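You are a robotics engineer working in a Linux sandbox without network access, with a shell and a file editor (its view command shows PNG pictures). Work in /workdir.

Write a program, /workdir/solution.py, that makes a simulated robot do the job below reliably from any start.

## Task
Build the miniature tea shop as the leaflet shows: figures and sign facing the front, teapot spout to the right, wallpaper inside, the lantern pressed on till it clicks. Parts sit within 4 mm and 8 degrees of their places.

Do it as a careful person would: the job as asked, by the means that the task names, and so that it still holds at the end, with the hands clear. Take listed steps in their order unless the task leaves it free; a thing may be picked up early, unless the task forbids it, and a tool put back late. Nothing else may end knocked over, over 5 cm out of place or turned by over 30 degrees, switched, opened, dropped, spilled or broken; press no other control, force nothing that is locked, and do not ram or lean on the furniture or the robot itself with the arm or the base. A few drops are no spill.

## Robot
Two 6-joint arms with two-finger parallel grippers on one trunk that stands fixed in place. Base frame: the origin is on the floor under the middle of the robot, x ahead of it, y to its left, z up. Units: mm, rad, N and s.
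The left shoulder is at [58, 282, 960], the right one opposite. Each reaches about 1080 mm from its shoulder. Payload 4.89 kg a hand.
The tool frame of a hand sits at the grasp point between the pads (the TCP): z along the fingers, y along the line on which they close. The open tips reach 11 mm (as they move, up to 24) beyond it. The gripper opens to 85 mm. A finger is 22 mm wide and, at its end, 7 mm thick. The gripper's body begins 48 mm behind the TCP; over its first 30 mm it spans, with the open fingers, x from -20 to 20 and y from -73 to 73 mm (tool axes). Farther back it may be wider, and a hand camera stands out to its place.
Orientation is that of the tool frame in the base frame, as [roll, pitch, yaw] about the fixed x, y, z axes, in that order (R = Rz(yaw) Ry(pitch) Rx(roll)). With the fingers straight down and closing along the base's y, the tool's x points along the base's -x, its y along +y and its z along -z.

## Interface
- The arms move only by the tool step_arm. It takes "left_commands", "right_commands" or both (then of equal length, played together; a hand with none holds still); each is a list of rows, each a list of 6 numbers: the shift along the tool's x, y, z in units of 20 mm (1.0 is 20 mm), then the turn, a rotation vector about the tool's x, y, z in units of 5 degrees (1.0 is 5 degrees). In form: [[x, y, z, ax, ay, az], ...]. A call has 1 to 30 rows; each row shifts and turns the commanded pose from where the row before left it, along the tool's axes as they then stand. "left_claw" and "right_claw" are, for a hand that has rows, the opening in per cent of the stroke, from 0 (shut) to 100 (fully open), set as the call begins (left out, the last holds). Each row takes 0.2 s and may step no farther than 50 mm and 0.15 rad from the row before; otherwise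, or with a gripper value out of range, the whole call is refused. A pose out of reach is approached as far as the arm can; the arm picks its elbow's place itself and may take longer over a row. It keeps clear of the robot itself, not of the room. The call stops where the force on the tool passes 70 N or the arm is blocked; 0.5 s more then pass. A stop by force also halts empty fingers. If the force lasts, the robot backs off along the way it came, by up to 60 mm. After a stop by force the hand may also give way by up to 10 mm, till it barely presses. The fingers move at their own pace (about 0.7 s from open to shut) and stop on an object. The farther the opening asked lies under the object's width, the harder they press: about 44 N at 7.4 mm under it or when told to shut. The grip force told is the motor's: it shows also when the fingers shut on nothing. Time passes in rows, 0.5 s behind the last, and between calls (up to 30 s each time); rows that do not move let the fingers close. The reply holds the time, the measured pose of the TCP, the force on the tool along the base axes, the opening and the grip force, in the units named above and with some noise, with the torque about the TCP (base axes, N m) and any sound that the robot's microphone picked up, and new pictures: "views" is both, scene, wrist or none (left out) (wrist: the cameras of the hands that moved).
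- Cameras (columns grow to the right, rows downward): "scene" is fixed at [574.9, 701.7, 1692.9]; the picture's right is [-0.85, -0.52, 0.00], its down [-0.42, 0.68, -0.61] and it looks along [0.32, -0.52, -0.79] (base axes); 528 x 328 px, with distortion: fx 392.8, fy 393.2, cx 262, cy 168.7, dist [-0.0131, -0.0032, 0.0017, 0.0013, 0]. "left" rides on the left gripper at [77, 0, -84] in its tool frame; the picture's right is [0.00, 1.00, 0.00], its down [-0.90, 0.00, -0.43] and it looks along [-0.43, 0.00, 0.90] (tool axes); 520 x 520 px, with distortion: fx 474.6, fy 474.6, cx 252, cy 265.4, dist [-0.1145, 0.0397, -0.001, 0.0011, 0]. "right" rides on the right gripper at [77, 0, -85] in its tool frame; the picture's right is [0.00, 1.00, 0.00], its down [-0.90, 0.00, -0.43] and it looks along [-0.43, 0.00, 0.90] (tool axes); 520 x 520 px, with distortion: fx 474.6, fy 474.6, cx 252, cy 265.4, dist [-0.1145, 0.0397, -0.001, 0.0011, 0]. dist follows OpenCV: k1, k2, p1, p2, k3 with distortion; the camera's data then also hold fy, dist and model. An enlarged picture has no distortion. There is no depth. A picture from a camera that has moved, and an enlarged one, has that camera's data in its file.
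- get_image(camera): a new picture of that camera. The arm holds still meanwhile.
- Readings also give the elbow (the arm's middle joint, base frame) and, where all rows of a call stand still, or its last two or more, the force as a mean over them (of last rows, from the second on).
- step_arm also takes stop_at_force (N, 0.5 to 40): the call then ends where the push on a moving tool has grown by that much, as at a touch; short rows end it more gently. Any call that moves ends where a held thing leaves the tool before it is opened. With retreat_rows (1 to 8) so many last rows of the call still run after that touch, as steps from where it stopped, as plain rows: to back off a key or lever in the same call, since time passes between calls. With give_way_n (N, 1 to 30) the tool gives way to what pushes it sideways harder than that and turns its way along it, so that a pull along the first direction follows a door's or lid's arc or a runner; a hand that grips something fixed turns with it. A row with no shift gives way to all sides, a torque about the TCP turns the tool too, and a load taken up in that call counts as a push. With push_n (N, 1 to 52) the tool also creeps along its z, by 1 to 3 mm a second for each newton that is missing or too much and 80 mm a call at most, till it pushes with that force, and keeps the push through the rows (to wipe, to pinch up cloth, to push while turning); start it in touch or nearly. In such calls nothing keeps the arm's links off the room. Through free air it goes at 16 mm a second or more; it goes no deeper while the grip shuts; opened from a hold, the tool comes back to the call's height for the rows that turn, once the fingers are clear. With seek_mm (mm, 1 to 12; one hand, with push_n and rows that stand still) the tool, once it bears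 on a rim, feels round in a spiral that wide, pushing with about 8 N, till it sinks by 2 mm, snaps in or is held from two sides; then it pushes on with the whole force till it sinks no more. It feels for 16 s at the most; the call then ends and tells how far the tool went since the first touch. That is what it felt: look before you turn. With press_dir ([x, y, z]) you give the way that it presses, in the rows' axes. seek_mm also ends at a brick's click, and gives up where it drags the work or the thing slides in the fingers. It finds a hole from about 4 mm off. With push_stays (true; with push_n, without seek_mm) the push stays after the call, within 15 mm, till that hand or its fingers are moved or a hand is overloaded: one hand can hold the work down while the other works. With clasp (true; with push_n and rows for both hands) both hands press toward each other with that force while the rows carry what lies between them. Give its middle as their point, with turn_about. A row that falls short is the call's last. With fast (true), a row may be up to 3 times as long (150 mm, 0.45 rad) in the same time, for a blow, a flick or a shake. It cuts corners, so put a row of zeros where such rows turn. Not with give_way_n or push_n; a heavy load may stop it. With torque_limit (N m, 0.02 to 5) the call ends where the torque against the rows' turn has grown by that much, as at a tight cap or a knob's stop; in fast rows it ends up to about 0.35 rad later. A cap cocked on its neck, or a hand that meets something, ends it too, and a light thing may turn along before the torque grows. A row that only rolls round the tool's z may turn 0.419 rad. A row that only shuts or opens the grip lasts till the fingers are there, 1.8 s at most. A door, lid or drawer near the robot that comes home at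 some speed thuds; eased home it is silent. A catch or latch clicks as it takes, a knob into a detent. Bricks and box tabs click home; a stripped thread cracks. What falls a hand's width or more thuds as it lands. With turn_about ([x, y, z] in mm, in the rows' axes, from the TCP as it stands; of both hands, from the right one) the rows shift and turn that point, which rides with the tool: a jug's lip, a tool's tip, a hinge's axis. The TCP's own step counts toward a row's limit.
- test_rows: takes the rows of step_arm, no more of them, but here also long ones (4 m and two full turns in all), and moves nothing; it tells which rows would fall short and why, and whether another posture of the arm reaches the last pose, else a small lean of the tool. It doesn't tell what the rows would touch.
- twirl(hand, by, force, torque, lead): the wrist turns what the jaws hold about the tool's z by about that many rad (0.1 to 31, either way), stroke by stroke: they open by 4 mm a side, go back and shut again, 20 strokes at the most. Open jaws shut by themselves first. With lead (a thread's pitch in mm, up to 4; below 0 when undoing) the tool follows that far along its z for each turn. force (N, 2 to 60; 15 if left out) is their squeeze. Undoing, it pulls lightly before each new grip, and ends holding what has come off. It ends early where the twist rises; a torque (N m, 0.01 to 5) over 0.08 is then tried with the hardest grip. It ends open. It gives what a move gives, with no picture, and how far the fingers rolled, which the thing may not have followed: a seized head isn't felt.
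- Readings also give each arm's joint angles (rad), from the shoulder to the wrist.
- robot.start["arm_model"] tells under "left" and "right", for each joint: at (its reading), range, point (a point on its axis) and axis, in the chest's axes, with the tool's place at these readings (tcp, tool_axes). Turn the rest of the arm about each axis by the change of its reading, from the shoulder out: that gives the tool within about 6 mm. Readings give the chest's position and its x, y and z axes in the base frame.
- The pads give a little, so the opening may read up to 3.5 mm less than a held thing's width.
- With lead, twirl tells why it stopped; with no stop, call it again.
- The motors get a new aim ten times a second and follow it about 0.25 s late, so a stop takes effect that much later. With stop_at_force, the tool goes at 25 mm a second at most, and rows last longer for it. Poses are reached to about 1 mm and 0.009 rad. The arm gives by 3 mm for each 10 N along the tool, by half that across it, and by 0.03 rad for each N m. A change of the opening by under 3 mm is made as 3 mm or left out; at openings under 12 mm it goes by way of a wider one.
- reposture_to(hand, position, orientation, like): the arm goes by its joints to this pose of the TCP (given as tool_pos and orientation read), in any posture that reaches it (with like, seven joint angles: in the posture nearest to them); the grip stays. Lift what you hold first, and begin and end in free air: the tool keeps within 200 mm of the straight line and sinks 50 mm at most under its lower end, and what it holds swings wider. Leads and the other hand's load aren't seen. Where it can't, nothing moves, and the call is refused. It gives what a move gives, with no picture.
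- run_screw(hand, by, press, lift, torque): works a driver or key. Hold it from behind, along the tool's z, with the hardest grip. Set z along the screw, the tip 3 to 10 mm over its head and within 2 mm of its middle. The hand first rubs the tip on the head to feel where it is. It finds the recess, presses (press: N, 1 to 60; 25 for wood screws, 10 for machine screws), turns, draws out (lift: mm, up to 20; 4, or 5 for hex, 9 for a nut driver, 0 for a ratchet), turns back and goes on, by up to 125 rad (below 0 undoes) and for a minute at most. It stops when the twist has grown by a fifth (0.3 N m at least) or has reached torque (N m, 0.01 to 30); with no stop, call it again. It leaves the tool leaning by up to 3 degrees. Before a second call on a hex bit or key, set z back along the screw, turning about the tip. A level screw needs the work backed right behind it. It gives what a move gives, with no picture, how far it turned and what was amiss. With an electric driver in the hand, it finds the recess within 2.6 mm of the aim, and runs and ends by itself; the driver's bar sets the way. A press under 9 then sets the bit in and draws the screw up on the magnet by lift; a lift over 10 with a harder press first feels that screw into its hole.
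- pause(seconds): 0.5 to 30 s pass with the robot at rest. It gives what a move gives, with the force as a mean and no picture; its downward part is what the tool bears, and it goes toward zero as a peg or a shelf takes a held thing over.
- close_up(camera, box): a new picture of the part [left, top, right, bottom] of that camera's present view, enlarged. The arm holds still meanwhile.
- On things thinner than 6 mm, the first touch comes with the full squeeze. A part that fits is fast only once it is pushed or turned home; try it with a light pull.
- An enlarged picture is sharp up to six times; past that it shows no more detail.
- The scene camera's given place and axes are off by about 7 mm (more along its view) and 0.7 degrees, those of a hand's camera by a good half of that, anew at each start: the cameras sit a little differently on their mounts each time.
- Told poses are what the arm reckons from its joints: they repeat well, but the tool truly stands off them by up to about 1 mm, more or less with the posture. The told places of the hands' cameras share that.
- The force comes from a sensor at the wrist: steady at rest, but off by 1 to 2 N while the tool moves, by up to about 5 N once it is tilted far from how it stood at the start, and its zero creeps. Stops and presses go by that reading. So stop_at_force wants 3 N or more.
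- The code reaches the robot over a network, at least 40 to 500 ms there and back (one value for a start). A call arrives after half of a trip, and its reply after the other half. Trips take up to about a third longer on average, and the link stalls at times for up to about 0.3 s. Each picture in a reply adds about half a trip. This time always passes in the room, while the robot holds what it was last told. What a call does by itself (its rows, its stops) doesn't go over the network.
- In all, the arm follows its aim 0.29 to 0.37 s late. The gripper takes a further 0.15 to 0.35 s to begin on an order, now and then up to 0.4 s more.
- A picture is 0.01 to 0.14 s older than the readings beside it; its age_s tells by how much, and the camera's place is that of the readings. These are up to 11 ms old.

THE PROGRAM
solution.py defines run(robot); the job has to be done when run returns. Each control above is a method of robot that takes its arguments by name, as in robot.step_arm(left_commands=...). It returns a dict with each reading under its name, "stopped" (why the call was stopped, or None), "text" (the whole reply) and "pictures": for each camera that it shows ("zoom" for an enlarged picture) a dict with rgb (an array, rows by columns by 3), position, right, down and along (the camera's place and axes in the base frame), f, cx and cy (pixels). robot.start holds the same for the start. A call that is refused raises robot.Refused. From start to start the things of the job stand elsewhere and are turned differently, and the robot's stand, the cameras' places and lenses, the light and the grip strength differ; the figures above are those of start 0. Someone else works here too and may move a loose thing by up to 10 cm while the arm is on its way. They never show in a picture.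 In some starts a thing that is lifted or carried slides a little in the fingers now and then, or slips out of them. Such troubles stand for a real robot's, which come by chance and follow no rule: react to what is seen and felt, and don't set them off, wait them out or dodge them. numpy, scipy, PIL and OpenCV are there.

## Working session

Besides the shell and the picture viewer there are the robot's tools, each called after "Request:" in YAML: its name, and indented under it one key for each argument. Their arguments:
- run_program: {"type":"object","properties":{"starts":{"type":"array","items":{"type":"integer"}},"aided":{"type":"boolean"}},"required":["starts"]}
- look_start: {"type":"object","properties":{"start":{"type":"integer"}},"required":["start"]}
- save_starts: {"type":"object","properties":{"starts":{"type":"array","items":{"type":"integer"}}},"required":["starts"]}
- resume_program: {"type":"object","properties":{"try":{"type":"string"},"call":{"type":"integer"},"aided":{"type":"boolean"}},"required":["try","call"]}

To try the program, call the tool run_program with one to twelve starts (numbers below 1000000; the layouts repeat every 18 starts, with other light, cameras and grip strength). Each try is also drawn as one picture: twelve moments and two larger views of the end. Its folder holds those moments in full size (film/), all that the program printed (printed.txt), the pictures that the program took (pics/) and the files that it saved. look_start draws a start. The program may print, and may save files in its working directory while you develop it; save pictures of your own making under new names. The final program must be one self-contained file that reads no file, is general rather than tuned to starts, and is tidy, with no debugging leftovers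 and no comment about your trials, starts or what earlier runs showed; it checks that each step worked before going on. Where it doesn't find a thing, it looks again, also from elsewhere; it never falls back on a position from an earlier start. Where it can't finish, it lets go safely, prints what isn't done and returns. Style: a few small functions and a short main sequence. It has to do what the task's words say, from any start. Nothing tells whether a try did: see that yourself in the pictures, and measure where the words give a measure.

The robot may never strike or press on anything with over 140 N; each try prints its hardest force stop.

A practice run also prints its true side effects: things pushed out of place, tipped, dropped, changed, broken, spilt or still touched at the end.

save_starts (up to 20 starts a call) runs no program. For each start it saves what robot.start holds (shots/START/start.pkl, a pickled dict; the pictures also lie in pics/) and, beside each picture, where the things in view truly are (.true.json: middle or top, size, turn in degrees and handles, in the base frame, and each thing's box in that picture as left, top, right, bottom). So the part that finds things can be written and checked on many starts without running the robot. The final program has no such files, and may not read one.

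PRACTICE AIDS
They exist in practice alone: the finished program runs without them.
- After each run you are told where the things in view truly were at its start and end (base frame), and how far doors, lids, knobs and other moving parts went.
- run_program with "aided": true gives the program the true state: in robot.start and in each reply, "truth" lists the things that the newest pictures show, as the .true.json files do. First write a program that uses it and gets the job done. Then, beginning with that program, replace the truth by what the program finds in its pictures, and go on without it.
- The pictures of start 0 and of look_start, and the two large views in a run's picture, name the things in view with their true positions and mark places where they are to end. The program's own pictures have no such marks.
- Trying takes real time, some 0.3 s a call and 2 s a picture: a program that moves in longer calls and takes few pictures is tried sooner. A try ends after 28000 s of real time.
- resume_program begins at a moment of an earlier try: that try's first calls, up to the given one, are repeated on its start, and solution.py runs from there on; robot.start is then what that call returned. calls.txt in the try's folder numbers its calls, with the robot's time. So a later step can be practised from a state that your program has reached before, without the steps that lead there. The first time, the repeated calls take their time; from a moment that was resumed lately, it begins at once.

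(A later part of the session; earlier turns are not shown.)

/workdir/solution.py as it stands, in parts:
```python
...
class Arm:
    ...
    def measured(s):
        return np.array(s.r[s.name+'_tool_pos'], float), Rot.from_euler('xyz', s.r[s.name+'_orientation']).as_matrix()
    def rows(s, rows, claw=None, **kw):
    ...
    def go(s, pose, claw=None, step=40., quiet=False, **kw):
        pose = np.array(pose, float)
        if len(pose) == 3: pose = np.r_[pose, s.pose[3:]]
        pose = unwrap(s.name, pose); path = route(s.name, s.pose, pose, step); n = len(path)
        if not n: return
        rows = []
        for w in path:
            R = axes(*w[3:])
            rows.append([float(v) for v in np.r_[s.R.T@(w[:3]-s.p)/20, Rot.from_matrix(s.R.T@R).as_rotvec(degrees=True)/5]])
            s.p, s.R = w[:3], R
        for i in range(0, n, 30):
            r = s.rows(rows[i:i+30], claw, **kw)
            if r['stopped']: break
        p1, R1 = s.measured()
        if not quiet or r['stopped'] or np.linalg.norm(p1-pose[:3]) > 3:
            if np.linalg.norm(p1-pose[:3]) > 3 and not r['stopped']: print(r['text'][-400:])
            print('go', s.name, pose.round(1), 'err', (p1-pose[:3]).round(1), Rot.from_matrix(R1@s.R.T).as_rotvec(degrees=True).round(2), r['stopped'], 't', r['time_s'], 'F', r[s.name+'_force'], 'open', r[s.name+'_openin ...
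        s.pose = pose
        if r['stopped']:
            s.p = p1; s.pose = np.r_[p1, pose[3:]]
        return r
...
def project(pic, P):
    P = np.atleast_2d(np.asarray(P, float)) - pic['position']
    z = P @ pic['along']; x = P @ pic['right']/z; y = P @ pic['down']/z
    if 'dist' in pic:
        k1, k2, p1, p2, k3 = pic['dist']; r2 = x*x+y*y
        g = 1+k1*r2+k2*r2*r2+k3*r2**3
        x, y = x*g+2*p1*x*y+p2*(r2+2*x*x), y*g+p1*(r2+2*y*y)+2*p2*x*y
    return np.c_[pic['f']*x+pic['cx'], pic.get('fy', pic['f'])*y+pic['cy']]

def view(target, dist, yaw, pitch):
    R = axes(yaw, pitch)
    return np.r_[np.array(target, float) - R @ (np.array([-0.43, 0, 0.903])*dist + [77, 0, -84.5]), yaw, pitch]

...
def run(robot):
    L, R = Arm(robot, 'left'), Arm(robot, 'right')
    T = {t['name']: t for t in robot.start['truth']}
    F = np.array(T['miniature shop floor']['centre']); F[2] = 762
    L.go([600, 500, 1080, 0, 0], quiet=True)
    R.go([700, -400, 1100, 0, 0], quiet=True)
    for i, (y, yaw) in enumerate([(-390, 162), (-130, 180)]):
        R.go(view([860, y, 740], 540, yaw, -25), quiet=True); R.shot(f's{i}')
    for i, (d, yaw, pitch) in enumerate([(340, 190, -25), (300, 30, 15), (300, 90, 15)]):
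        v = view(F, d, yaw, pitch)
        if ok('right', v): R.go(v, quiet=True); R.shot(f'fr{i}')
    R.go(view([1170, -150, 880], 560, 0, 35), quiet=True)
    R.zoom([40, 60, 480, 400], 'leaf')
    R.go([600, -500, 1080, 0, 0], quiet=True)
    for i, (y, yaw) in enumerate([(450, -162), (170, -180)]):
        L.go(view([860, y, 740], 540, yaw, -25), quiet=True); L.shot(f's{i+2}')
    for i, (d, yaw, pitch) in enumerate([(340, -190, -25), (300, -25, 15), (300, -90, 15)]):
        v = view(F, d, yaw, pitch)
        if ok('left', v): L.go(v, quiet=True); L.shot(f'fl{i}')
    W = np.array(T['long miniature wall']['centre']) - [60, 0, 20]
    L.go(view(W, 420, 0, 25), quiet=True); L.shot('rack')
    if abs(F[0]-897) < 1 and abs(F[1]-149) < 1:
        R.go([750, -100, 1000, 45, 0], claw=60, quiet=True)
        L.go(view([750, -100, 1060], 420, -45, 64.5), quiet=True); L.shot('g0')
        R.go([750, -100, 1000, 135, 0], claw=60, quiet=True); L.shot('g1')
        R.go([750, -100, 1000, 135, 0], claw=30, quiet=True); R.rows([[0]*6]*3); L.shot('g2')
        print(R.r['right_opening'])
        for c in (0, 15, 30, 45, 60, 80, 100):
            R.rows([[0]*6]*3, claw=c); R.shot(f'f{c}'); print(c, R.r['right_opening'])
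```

View /workdir/tmp/a.png

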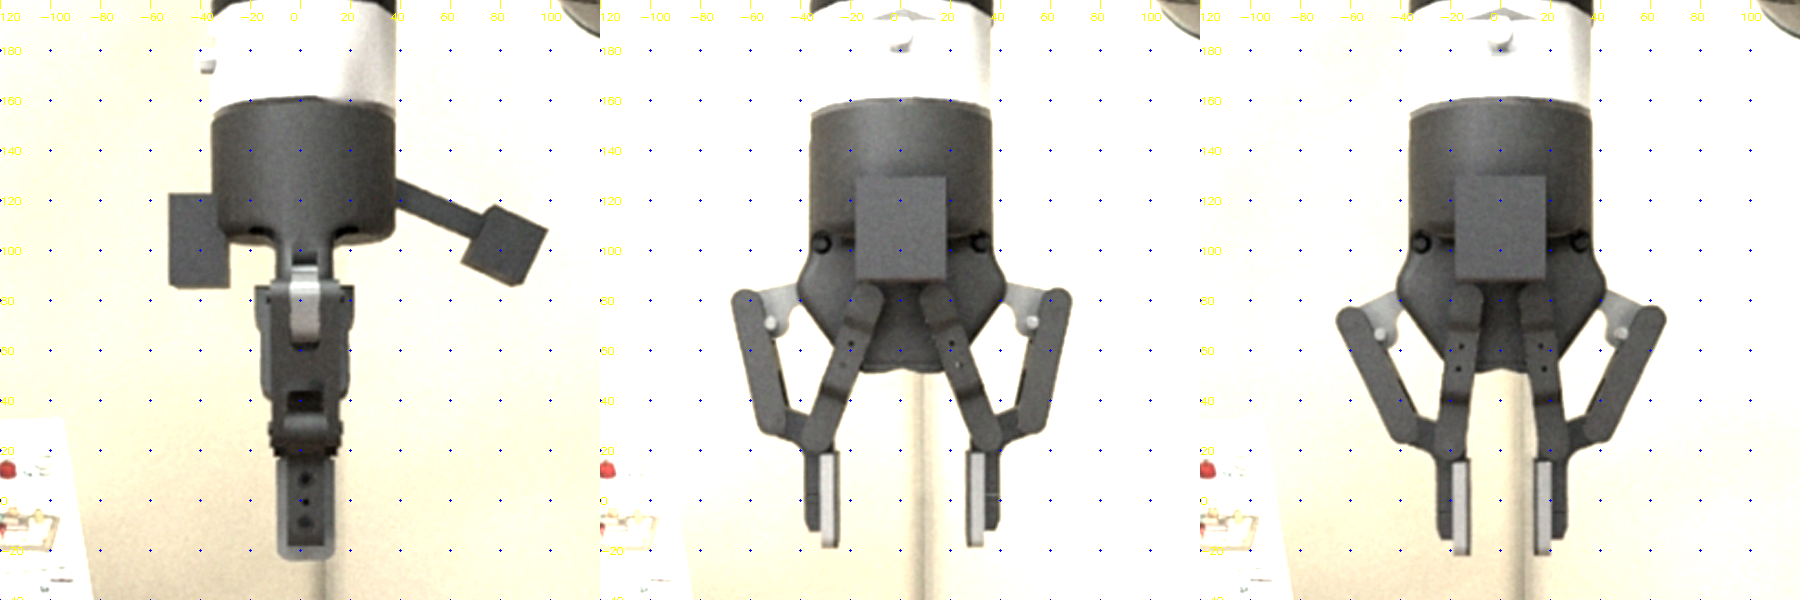

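View /workdir/tmp/b.png

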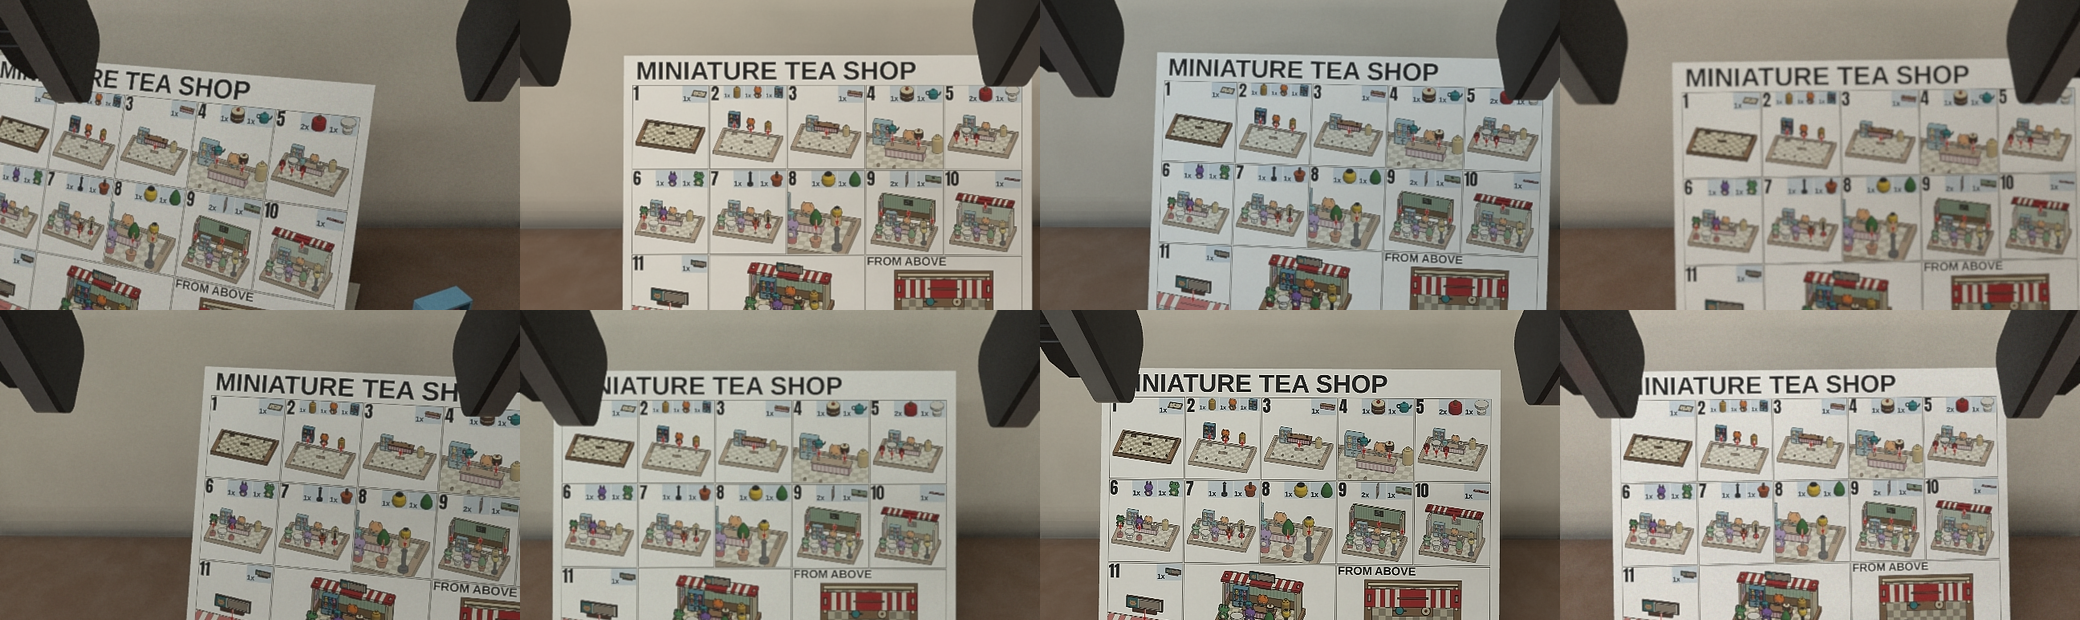

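```bash
cd /workdir
mkdir -p src; cat > src/00_head.py <<'EOF'
"""Builds the miniature tea shop in the leaflet's order.

Every thing is a small model of coloured convex pieces, fitted to the edges in the hand cameras' pictures.
A planner picks the hand and the grip for each part from the arms' reach and the room around the fingers.
Units are mm and degrees; a place is a 4 x 4 matrix; a thing's front is its -y side.
"""
from dataclasses import dataclass, field
from itertools import product

import cv2
import numpy as np
from scipy.ndimage import gaussian_filter1d
from scipy.optimize import least_squares
from scipy.spatial.transform import Rotation

TABLE = 740.0


class Trouble(Exception):
    """A step did not work."""


# ---------------------------------------------------------------- geometry

def place(x=0.0, y=0.0, z=0.0, yaw=0.0, pitch=0.0, roll=0.0):
    matrix = np.eye(4)
    matrix[:3, :3] = Rotation.from_euler('xyz', [roll, pitch, yaw], degrees=True).as_matrix()
    matrix[:3, 3] = x, y, z
    return matrix


def twist(six):
    """The place given by a shift and a rotation vector."""
    matrix = np.eye(4)
    matrix[:3, :3] = Rotation.from_rotvec(six[3:], degrees=True).as_matrix()
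    matrix[:3, 3] = six[:3]
    return matrix


def untwist(matrix):
    return np.r_[matrix[:3, 3], Rotation.from_matrix(matrix[:3, :3]).as_rotvec(degrees=True)]


def inv(matrix):
    return np.linalg.inv(matrix)


def apply(matrix, points):
    return np.asarray(points) @ matrix[:3, :3].T + matrix[:3, 3]


def raised(matrix, height):
    return place(z=height) @ matrix


def yaw_of(matrix):
    return np.degrees(np.arctan2(matrix[1, 0], matrix[0, 0]))


def lean_of(matrix):
    return np.degrees(np.arccos(np.clip(matrix[2, 2], -1, 1)))


def wrap(angle, period=360):
    return (angle + period / 2) % period - period / 2


EOF
cat > src/10_models.py <<'EOF'
# ---------------------------------------------------------------- models of the things

COLOURS = dict(
    table=(120, 92, 78), white=(235, 232, 220), grey=(190, 185, 168), wood=(175, 135, 98), peg=(120, 80, 48),
    dark=(50, 35, 22), red=(175, 42, 42), clay=(180, 92, 55), trunk=(130, 85, 65), green=(70, 140, 70),
    purple=(135, 85, 180), orange=(220, 120, 45), teal=(50, 150, 155), blue=(85, 135, 160), yellow=(215, 180, 50),
    gold=(170, 125, 25), black=(45, 45, 48), pink=(185, 125, 150), cream=(205, 198, 170), cocoa=(105, 70, 55),
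    mint=(150, 185, 150), panel=(110, 82, 48), shelf=(50, 70, 80), sky=(120, 170, 190))
LIT = 1.3  # how much brighter a level top is than the sides


@dataclass
class Piece:
    """A convex body, or with a normal a flat patch on the body listed before it."""
    colour: str
    points: np.ndarray
    normal: tuple = None
    light: float = 1.0


def ring(radius, z, x=0.0, y=0.0, count=32):
    angles = np.arange(count) * 2 * np.pi / count
    return np.c_[x + radius * np.cos(angles), y + radius * np.sin(angles), np.full(count, z)]


def lathe(colour, *profile, x=0.0, y=0.0, top=None):
    """A turned body from (radius, height) pairs; top is the colour of its level top, if that shows."""
    body = [Piece(colour, np.vstack([ring(r, z, x, y) for r, z in profile]))]
    return body + ([Piece(top, ring(*profile[-1], x, y), (0, 0, 1), LIT)] if top else [])


def ball(colour, x, y, z, radius, height=None):
    angles = np.radians(np.arange(-82.5, 90, 15))
    count = 32 if radius > 10 else 12
    return [Piece(colour, np.vstack([ring(radius * np.cos(a), z + (height or radius) * np.sin(a), x, y, count)
                                     for a in angles]))]


def patch(colour, xs, ys, zs, normal, light=1.0):
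    return [Piece(colour, np.array(list(product(xs, ys, zs)), float), normal, light)]


def block(colour, xs, ys, zs, top=True):
    return patch(colour, xs, ys, zs, None) + (patch(colour, xs, ys, zs[1:], (0, 0, 1), LIT) if top else [])


def rod(colour, start, end, radius):
    return [Piece(colour, np.vstack([ball(colour, *p, radius)[0].points[::3] for p in (start, end)]))]


def peg(x, y, z, top, colour='peg'):
    return lathe(colour, (4, z), (4, top - 2.2), (2.5, top), x=x, y=y)


def tab(colour, x, y, half, z, top, bevel=1.5):
    return [Piece(colour, np.array([(x + i * (half - cut), y + j * (4 - cut), h) for i in (-1, 1) for j in (-1, 1)
                                    for cut, h in ((0, z), (0, top - 2.2), (bevel, top))]))]


def figure(colour):
    pieces = lathe(colour, (13.5, 0), (15, 5), (14.7, 9), (12.5, 18), (9, 25))
    pieces += [Piece('cream', ring(7.5, 0)[:, [0, 2, 1]] + (0, -14.3, 11.5), (0, -1, 0))]
    for side in (-1, 1):
        pieces += rod(colour, (side * 11, -2, 20), (side * 14.5, -4, 11), 2.5) + ball(colour, side * 14.5, -4, 11, 3.4)
    return pieces


def round_head(colour):
    return (ball(colour, 0, 0, 38, 18, 16) + ball('white', 0, -16.5, 34, 3.2, 2.5) + ball('black', 0, -19, 35.5, 1.7)
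            + ball('black', -7.3, -16, 41, 2.2))


def wall(paper, half):
    front = (0, -1, 0)
    return (block('cream', (-half, half), (-4, 4), (0, 126))
            + patch('panel', (1 - half, half - 1), (-4,), (15, 49.5), front)
            + patch(paper, (1 - half, half - 1), (-4,), (49.5, 125.5), front))


def floor_pieces():
    up = (0, 0, 1)
    pieces = block('wood', (-140, 140), (-95, 95), (-22, 0)) + patch('white', (-118, 118), (-90, 74), (0,), up)
    xs, ys = np.linspace(-118, 118, 13), np.linspace(74, -90, 9)
    for i, j in product(range(12), range(8)):
        if (i + j) % 2 == 0:
            pieces += patch('grey', xs[i:i + 2], ys[j:j + 2], (0,), up)
    pieces += patch('dark', (-130.3, 130.3), (77.7, 86.3), (0,), up)
    for side in (-1, 1):
        pieces += patch('dark', (side * 121.7, side * 130.3), (7.7, 76.3), (0,), up)
    for x, y in ((-108, -60), (-62, -60), (-16, -60), (52, -64), (112, -64), (0, 52), (80, 54)):
        pieces += peg(x, y, 0, 9)
    return pieces + tab('peg', -78, 55, 12, 0, 9) + tab('peg', 0, 6, 20, 0, 9)


def awning_pieces():
    up = (0, 0, 1)
    pieces = block('red', (-138, 138), (-26, 26), (0, 10))
    for side in (-1, 1):
        for x in (38, 66, 94):
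            pieces += patch('white', (side * x, side * (x + 14)), (-26.4, 26.4), (10.3,), up)
            for y in (-1, 1):
                pieces += patch('grey', (side * x, side * (x + 14)), (y * 26.4,), (0, 10.3), (0, y, 0))
        pieces += patch('dark', (side * 121, side * 131), (-11, 11), (10,), up)
    return pieces + patch('dark', (-30.4, 30.4), (-2.8, 2.8), (10,), up)


def counter_pieces():
    pieces = block('pink', (-55, 55), (-14, 14), (0, 28), top=False) + block('wood', (-58, 58), (-16, 16), (28, 31))
    return pieces + peg(-38, 0, 31, 40) + peg(38, 0, 31, 40)


def frog_pieces():
    pieces = figure('green') + ball('green', 0, 0, 37, 18.3, 11)
    for side in (-1, 1):
        pieces += (ball('green', side * 9.2, -5, 50, 6) + ball('white', side * 9.2, -8, 50.7, 4.3)
                   + ball('black', side * 9.2, -11, 51, 2.2) + ball('green', side * 11.5, -11, 1, 6, 1.2))
    return pieces


MODELS = {
    'floor': floor_pieces(),
    'rack': block('wood', (-140, 140), (-80, 80), (-22, 0)),
    'urn': lathe('gold', (15, 0), (15, 40), (11, 46), (2.5, 48)) + lathe('gold', (2.5, 48), (4, 54)),
    'cat': (figure('orange') + lathe('teal', (11.5, 21.5), (13, 23.5), (11.5, 25.5)) + round_head('orange')
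            + rod('teal', (4, -12.5, 22), (6, -16, 12), 1.8)
            + lathe('orange', (5.5, 48), (0.7, 60), x=-10.5) + lathe('orange', (5.5, 48), (0.7, 60), x=10.5)),
    'dresser': (block('blue', (-26, 26), (-12, 12), (0, 73))
                + patch('shelf', (-23.5, 23.5), (-12,), (26, 70), (0, -1, 0))),
    'counter': counter_pieces(),
    'cake': (lathe('cocoa', (13, 0), (13, 7.5)) + lathe('cream', (13.1, 7.5), (13.1, 9)) +
             lathe('cocoa', (13, 9), (13, 17)) + lathe('cream', (13, 17), (13, 18.3), top='cream')
             + ball('red', 0, 0, 21, 3.4)),
    'teapot': (lathe('teal', (10.5, 0), (12, 11), (10.7, 17), (6, 21), (2, 22)) + lathe('teal', (2, 22), (3, 26))
               + rod('teal', (-11, 0, 16), (-17.3, 0, 15.5), 1.4) + rod('teal', (-17.5, 0, 15), (-17.5, 0, 7), 1.4)
               + rod('teal', (-11, 0, 6), (-17.3, 0, 6.5), 1.4)
               + rod('teal', (11, 0, 8), (15.5, 0, 12.5), 1.7) + rod('teal', (15.5, 0, 12.5), (18, 0, 19.5), 1.7)),
    'stool': lathe('red', (13, 0), (13, 16.5), (12, 18), top='red') + peg(0, 0, 18, 27),
    'table': (lathe('grey', (14, 0), (14, 10), (6, 14)) + lathe('grey', (6, 14), (5, 28))
              + lathe('grey', (22, 28), (22, 36), top='grey')),
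    'rabbit': (figure('purple') + round_head('purple') + ball('black', 7.3, -16, 41, 2.2)
               + ball('purple', -7.3, 0, 60.5, 4.4, 10) + ball('cocoa', 7.3, 0, 60.5, 4.4, 10)),
    'frog': frog_pieces(),
    'lamp post': (lathe('black', (14, 0), (14, 10), (6, 15)) + lathe('black', (6, 15), (5.3, 63))
                  + lathe('black', (5.3, 63), (8.3, 66)) + peg(0, 0, 66, 75, 'black')),
    'plant pot': (lathe('clay', (12, 0), (14.3, 18)) + lathe('clay', (16, 18), (16, 22), top='clay')
                  + peg(0, 0, 22, 41, 'trunk')),
    'lantern': (lathe('yellow', (9, 0), (13, 5), (14, 11), (12.7, 19), (8, 25))
                + lathe('black', (8, 25), (8, 28))),
    'bush': lathe('green', (14, 0), (17, 5), (17, 9), (16, 20), (9.5, 34), (3, 44)),
    'long wall': wall('mint', 130) + patch('black', (-21, 21), (-4,), (82, 113), (0, -1, 0)),
    'short wall': (wall('pink', 34) + [Piece('cocoa', ring(20, 0)[:, [0, 2, 1]] + (0, -4, 87.5), (0, -1, 0)),
                                       Piece('sky', ring(17, 0)[:, [0, 2, 1]] + (0, -4, 87.5), (0, -1, 0))]
                   + tab('cream', 0, 0, 10, 126, 136, 2.2)),
    'awning': awning_pieces(),
    'sign': (block('cocoa', (-30, 30), (-2.5, 2.5), (0, 12), top=False)
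             + block('cocoa', (-45, 45), (-2.5, 2.5), (12, 44))
             + patch('teal', (-42.3, -17), (-2.5,), (14, 42.3), (0, -1, 0))
             + patch('grey', (-17, 42.3), (-2.5,), (14, 42.3), (0, -1, 0))),
}


EOF
cat > src/20_vision.py <<'EOF'
# ---------------------------------------------------------------- vision

SIDE = 580  # of a straightened picture, px


def tone(rgb):
    """Two hues and the brightness, as logarithms, so that light and colour cast only add to them."""
    logs = np.log(np.asarray(rgb, np.float32) + 8)
    return logs @ np.float32([[1, 0, 0.13], [-1, -1, 0.13], [0, 1, 0.13]])


def tip_reach(opening):
    """How far the finger tips stand beyond the TCP."""
    return np.sqrt(57 ** 2 - (opening / 2 - 5) ** 2) - 32.5


def finger_pieces(opening):
    half, tip = opening / 2, tip_reach(opening)
    pieces = []
    for side in (-1, 1):
        pieces += block('black', (-11, 11), (side * half, side * (half + 7.5)), (tip - 60, tip), top=False)
        pieces += block('black', (-8, 8), (side * half, side * (half + 14)), (tip - 60, tip - 5), top=False)
        pieces += block('black', (-15, 15), (side * half, side * (half + 33)), (tip - 60, tip - 36), top=False)
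    return pieces


class View:
    """A hand camera's picture without its distortion, with the places of the camera and the fingers."""

    def __init__(self, picture, mount, tool, opening):
        self.f = picture['f']
        lens = np.array([[self.f, 0, picture['cx']], [0, picture['fy'], picture['cy']], [0, 0, 1]])
        ideal = np.array([[self.f, 0, SIDE / 2], [0, self.f, SIDE / 2], [0, 0, 1]])
        u, v = cv2.initUndistortRectifyMap(lens, np.array(picture['dist'], float), None, ideal, (SIDE, SIDE),
                                           cv2.CV_32FC1)
        height, width = picture['rgb'].shape[:2]
        self.rgb = cv2.remap(picture['rgb'].astype(np.float32), u, v, cv2.INTER_LINEAR)
        self.shown = (u > 1) & (v > 1) & (u < width - 2) & (v < height - 2)
        self.tones = tone(cv2.GaussianBlur(self.rgb, (0, 0), 0.8))
        self.told = np.eye(4)
        self.told[:3] = np.c_[picture['right'], picture['down'], picture['along'], picture['position']]
        self.camera, self.tool, self.fingers = self.told @ mount, tool, finger_pieces(opening)

    def project(self, points, camera=None):
        camera = self.camera if camera is None else camera
        local = (np.asarray(points) - camera[:3, 3]) @ camera[:3, :3]
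        return local[..., :2] / np.maximum(local[..., 2:], 1e-3) * self.f + SIDE / 2, local[..., 2]


def outlines(view, pieces, at, layer):
    """For each piece in view: its rank in painting, its outline in the picture and in space, and its tone."""
    eye, result, rank = view.camera[:3, 3], [], (layer, 0)
    for piece in pieces:
        points = apply(at, piece.points)
        if piece.normal is None:
            rank = (layer, -np.linalg.norm(points.mean(0) - eye))
        elif at[:3, :3] @ piece.normal @ (eye - points[0]) <= 0:
            continue
        pixels, depth = view.project(points)
        if depth.min() > 10 and (pixels.max(0) > 0).all() and (pixels.min(0) < SIDE).all():
            hull = cv2.convexHull(pixels.astype(np.float32), returnPoints=False)[:, 0]
            result.append((rank, pixels[hull], points[hull], depth[hull],
                           tone(np.multiply(COLOURS[piece.colour], piece.light))))
    return result


def scenery(view, things, behind=False):
    """Outlines of the fingers and of the things; behind tells that the fingers hide nothing that is sought."""
    result = outlines(view, view.fingers, view.tool, 0.5 if behind else 2)
    for thing in things:
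        result += outlines(view, MODELS[thing.kind], thing.at, int(thing.kind not in ('floor', 'rack')))
    return result


def paint(shapes):
    """A picture that holds the number of the foremost shape, or -1 for the table; and the tones by number."""
    labels = np.full((SIDE, SIDE), -1, np.int32)
    for i in sorted(range(len(shapes)), key=lambda i: shapes[i][0]):
        cv2.fillConvexPoly(labels, np.round(np.clip(shapes[i][1], -2e4, 2e4) * 16).astype(np.int32), i, shift=4)
    return labels, np.array([shape[4] for shape in shapes] + [tone(COLOURS['table'])])


def edge_marks(view, own, others):
    """Points on the visible edges of the own shapes, the edges' normals and the steps in tone across them."""
    labels, tones = paint(own + others)
    labels[~view.shown] = -2
    ends = [np.vstack([np.roll(np.c_[s[1], s[2], s[3], np.full(len(s[3]), i)], shift, 0) for i, s in enumerate(own)])
            for shift in (0, -1)]
    along = ends[1][:, :2] - ends[0][:, :2]
    length = np.linalg.norm(along, axis=1) + 1e-9
    run = np.cumsum(length)
    spots = np.arange(1, run[-1], max(2.5, run[-1] / 2500))
    edge = np.searchsorted(run, spots)
    a, b, part = ends[0][edge], ends[1][edge], ((run[edge] - spots) / length[edge])[:, None]
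    pixels = a[:, :2] * part + b[:, :2] * (1 - part)
    near = part / a[:, 5:6] / (part / a[:, 5:6] + (1 - part) / b[:, 5:6])
    points = a[:, 2:5] * near + b[:, 2:5] * (1 - near)
    normals = along[edge, ::-1] * (1, -1) / length[edge, None]
    inner, outer = (labels[tuple(np.clip(np.round(pixels + k * normals), 0, SIDE - 1).astype(int).T[::-1])]
                    for k in (-1.2, 2))
    steps = tones[inner] - tones[outer]
    keep = ((inner == a[:, 6]) & (outer > -2) & (np.linalg.norm(steps, axis=1) > 0.05)
            & (np.abs(pixels - SIDE / 2) < SIDE / 2 - 3).all(1))
    return points[keep], pixels[keep], normals[keep], steps[keep]


def edge_offsets(view, pixels, normals, steps, reach):
    """How far along each normal the picture has an edge of the expected kind; nan where it has none."""
    offsets = np.arange(-reach - 3, reach + 4)
    lines = pixels[:, None] + offsets[:, None] * normals[:, None]
    across = (normals[:, ::-1] * (1, -1))[:, None]
    rgb = sum(cv2.remap(view.rgb, (lines + k * across).astype(np.float32), None, cv2.INTER_LINEAR)
              for k in (-1, 0, 1)) / 3
    slope = np.linalg.norm(gaussian_filter1d(rgb, 0.9, axis=1, order=1, mode='nearest'), axis=2)
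    tones = tone(rgb)
    seen = tones[:, 1:-5] - tones[:, 5:-1]
    size = np.linalg.norm(steps, axis=1)[:, None]
    agreement = np.einsum('nkc,nc->nk', seen, steps) / size
    likeness = agreement / (np.linalg.norm(seen, axis=2) + 1e-6)
    before, here, after = slope[:, 2:-4], slope[:, 3:-3], slope[:, 4:-2]
    good = (here >= before) & (here > after) & (here > 1.2) & (likeness > 0.5) & (agreement > 0.2 * size)
    merit = good * np.minimum(agreement / size, 1) * likeness * np.exp(-0.7 * (offsets[3:-3] / reach) ** 2)
    best = (np.arange(len(pixels)), merit.argmax(1))
    fine = 0.5 * (before - after)[best] / np.minimum((before - 2 * here + after)[best], -1e-6)
    return np.where(merit[best] > 0, offsets[3:-3][best[1]] + fine, np.nan)


def match_edges(view, pieces, at, others, reach):
    """Model points, normals and the picture's edge points that belong to them; and how many were sought."""
    own = outlines(view, pieces, at, 1)
    marks = edge_marks(view, own, others) if own else [[]]
    if not len(marks[0]):
        return np.zeros((0, 3)), np.zeros((0, 2)), np.zeros((0, 2)), 0
    points, pixels, normals, steps = marks
    offsets = edge_offsets(view, pixels, normals, steps, reach)
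    hit = ~np.isnan(offsets)
    return apply(inv(at), points[hit]), normals[hit], (pixels + offsets[:, None] * normals)[hit], len(hit)


def misses(view, matches, at, camera=None):
    points, normals, found, _ = matches
    return ((view.project(apply(at, points), camera)[0] - found) * normals).sum(1)


def fit(sights, pieces, at, freedom, pivot=None, reaches=(10, 6, 3, 2)):
    """Moves a model onto the edges in the sights, pairs of a view and the other outlines in it.

    freedom tells how far it is likely to be off along and about the axes of pivot.
    Returns the place, the share of the model's edges that were found, and their number.
    """
    pivot, freedom = at if pivot is None else pivot, np.asarray(freedom, float)
    rest, change = inv(pivot) @ at, np.zeros(6)
    for reach in reaches:
        matches = [match_edges(view, pieces, pivot @ twist(change) @ rest, others, reach) for view, others in sights]

        def errors(six):
            moved = pivot @ twist(six) @ rest
            return np.concatenate([misses(view, m, moved) for (view, _), m in zip(sights, matches)])

        error = errors(change)
        slopes = np.array([(errors(change + 0.01 * unit) - error) / 0.01 for unit in np.eye(6)]).T * freedom
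        scaled, start = np.zeros(6), change / np.maximum(freedom, 1e-9)
        for width in np.array([1, 0.6, 0.4, 0.3, 0.25, 0.25]) * reach:
            weights = 0.25 / (width ** 2 + (error + slopes @ scaled) ** 2) ** 2 * width ** 2
            scaled = -np.linalg.solve(slopes.T * weights @ slopes + np.eye(6), slopes.T * weights @ error + start)
        change = change + scaled * freedom
    found = int((np.abs(errors(change)) < 1.2).sum())
    return pivot @ twist(change) @ rest, found / max(sum(m[3] for m in matches), 1), found


EOF
cat > dev/build.sh <<'EOF'
#!/bin/bash
cd /workdir; cat src/*.py > solution.py
EOF
chmod +x dev/build.sh
cat > dev/t.py <<'EOF'
import sys, pickle, glob, time
from types import SimpleNamespace as NS
src=''.join(open(f).read() for f in sorted(glob.glob('/workdir/src/*.py')))
open('/workdir/tmp/sol.py','w').write(src); sys.path.insert(0,'/workdir/tmp')
import sol
from sol import *
np.set_printoptions(suppress=True,precision=2,linewidth=200)
def load(f): return pickle.load(open(f,'rb'))
def toolof(r,h):
    a=np.degrees(r[h+'_orientation']); return place(*r[h+'_tool_pos'],a[2],a[1],a[0])
def oldview(f,mount=np.eye(4)):
    p=load(f); h=p['hand']; return View(p,mount,toolof(p['reading'],h),p['reading'][h+'_opening'])
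KIND={'shop floor':'floor','tea urn':'urn','cat figure':'cat','frog figure':'frog','rabbit figure':'rabbit','long wall':'long wall','short wall':'short wall','striped awning':'awning','shop sign':'sign','slotted wall block':'rack'}
def truth_things(truth):
    out=[]
    for t in truth:
        k=t['name'].replace('miniature ','').replace('small ',''); k=KIND.get(k,k)
        if k not in MODELS: continue
        z=762 if k in('floor','rack') else t['foot_top_z'][0]
        out.append(NS(kind=k,at=place(*t['centre'][:2],z,t['yaw'])))
    return out
def draw(view,things,behind=False,colour=(0,255,255),im=None,s=2):
    if im is None: im=cv2.resize(np.clip(view.rgb,0,255).astype(np.uint8)[...,::-1],None,fx=s,fy=s,interpolation=cv2.INTER_CUBIC)
    for t in things:
        own=outlines(view,MODELS[t.kind],t.at,1)
        if not own: continue
        oth=scenery(view,[o for o in things if o is not t],behind) if t.kind not in('floor','rack') else [ (( 1.5,0),)+x[1:] for x in scenery(view,[o for o in things if o is not t])]
        for p in edge_marks(view,own,oth)[1]:
            cv2.circle(im,tuple(int(round(v)) for v in (p+.5)*s-.5),0,colour,-1)
    return im
def crop(view,im,P,half,s=2,out=300):
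    uv,d=view.project(np.array(P,float)); h=half*view.f/d*s; c=(uv+.5)*s
    k=out/(2*h); M=np.array([[-k,0,out/2+k*c[0]],[0,-k,out/2+k*c[1]]])
    return cv2.warpAffine(im,M,(out,out),flags=cv2.INTER_LINEAR)
def mont(ims,cols,f='/workdir/tmp/a.png'):
    ims=list(ims)
    while len(ims)%cols: ims.append(ims[0]*0)
    cv2.imwrite(f,np.vstack([np.hstack(ims[i:i+cols]) for i in range(0,len(ims),cols)]))
EOF
cat > dev/t1.py <<'EOF'
from t import *
d='/workdir/runs/011_start22/'
v=oldview(d+'s1.pkl'); things=truth_things(load(d+'s1.pkl')['truth'])
for t in things:
    t0=time.time()
    oth=scenery(v,[o for o in things if o is not t]) if t.kind!='floor' else scenery(v,[])
    at,sh,n=fit([(v,oth)],MODELS[t.kind],t.at,[10,10,0,0,0,10])
    print(t.kind,(at[:2,3]-t.at[:2,3]),round(wrap(yaw_of(at)-yaw_of(t.at)),1),round(sh,2),n,round(time.time()-t0,3)); t.at=at
cv2.imwrite('/workdir/tmp/a.png',draw(v,things))
EOF
cd dev; python3 t1.py
```

```text
floor [-0.99 -4.87] 0.2 0.9 1483 0.036
dresser [-2.51 -7.99] -0.1 0.94 99 0.015
counter [ 0.4  -6.78] -0.2 0.93 164 0.017
urn [-2.6 -4.7] -0.8 0.71 29 0.014
teapot [-1.5  -5.62] -0.4 0.94 32 0.016
cake [ 0.2  -4.51] 0.0 0.96 47 0.016
table [-3.6  -4.52] -0.4 0.79 50 0.015
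stool [-0.91 -7.03] -0.0 0.65 32 0.015
stool [-2.01 -9.78] 0.1 0.81 46 0.015
plant pot [-3.04 -6.33] 0.2 0.86 42 0.015
bush [-3.93 -7.33] 0.4 0.93 39 0.014
lamp post [ 0.19 -8.52] 0.5 0.93 50 0.015
cat [-5.18 -5.37] 0.2 0.82 50 0.018
frog [-2.65 -6.87] 1.0 0.64 39 0.018
rabbit [-4.58 -8.52] 4.6 0.65 32 0.017
long wall [0. 0.] 0.0 0.0 0 0.007
```

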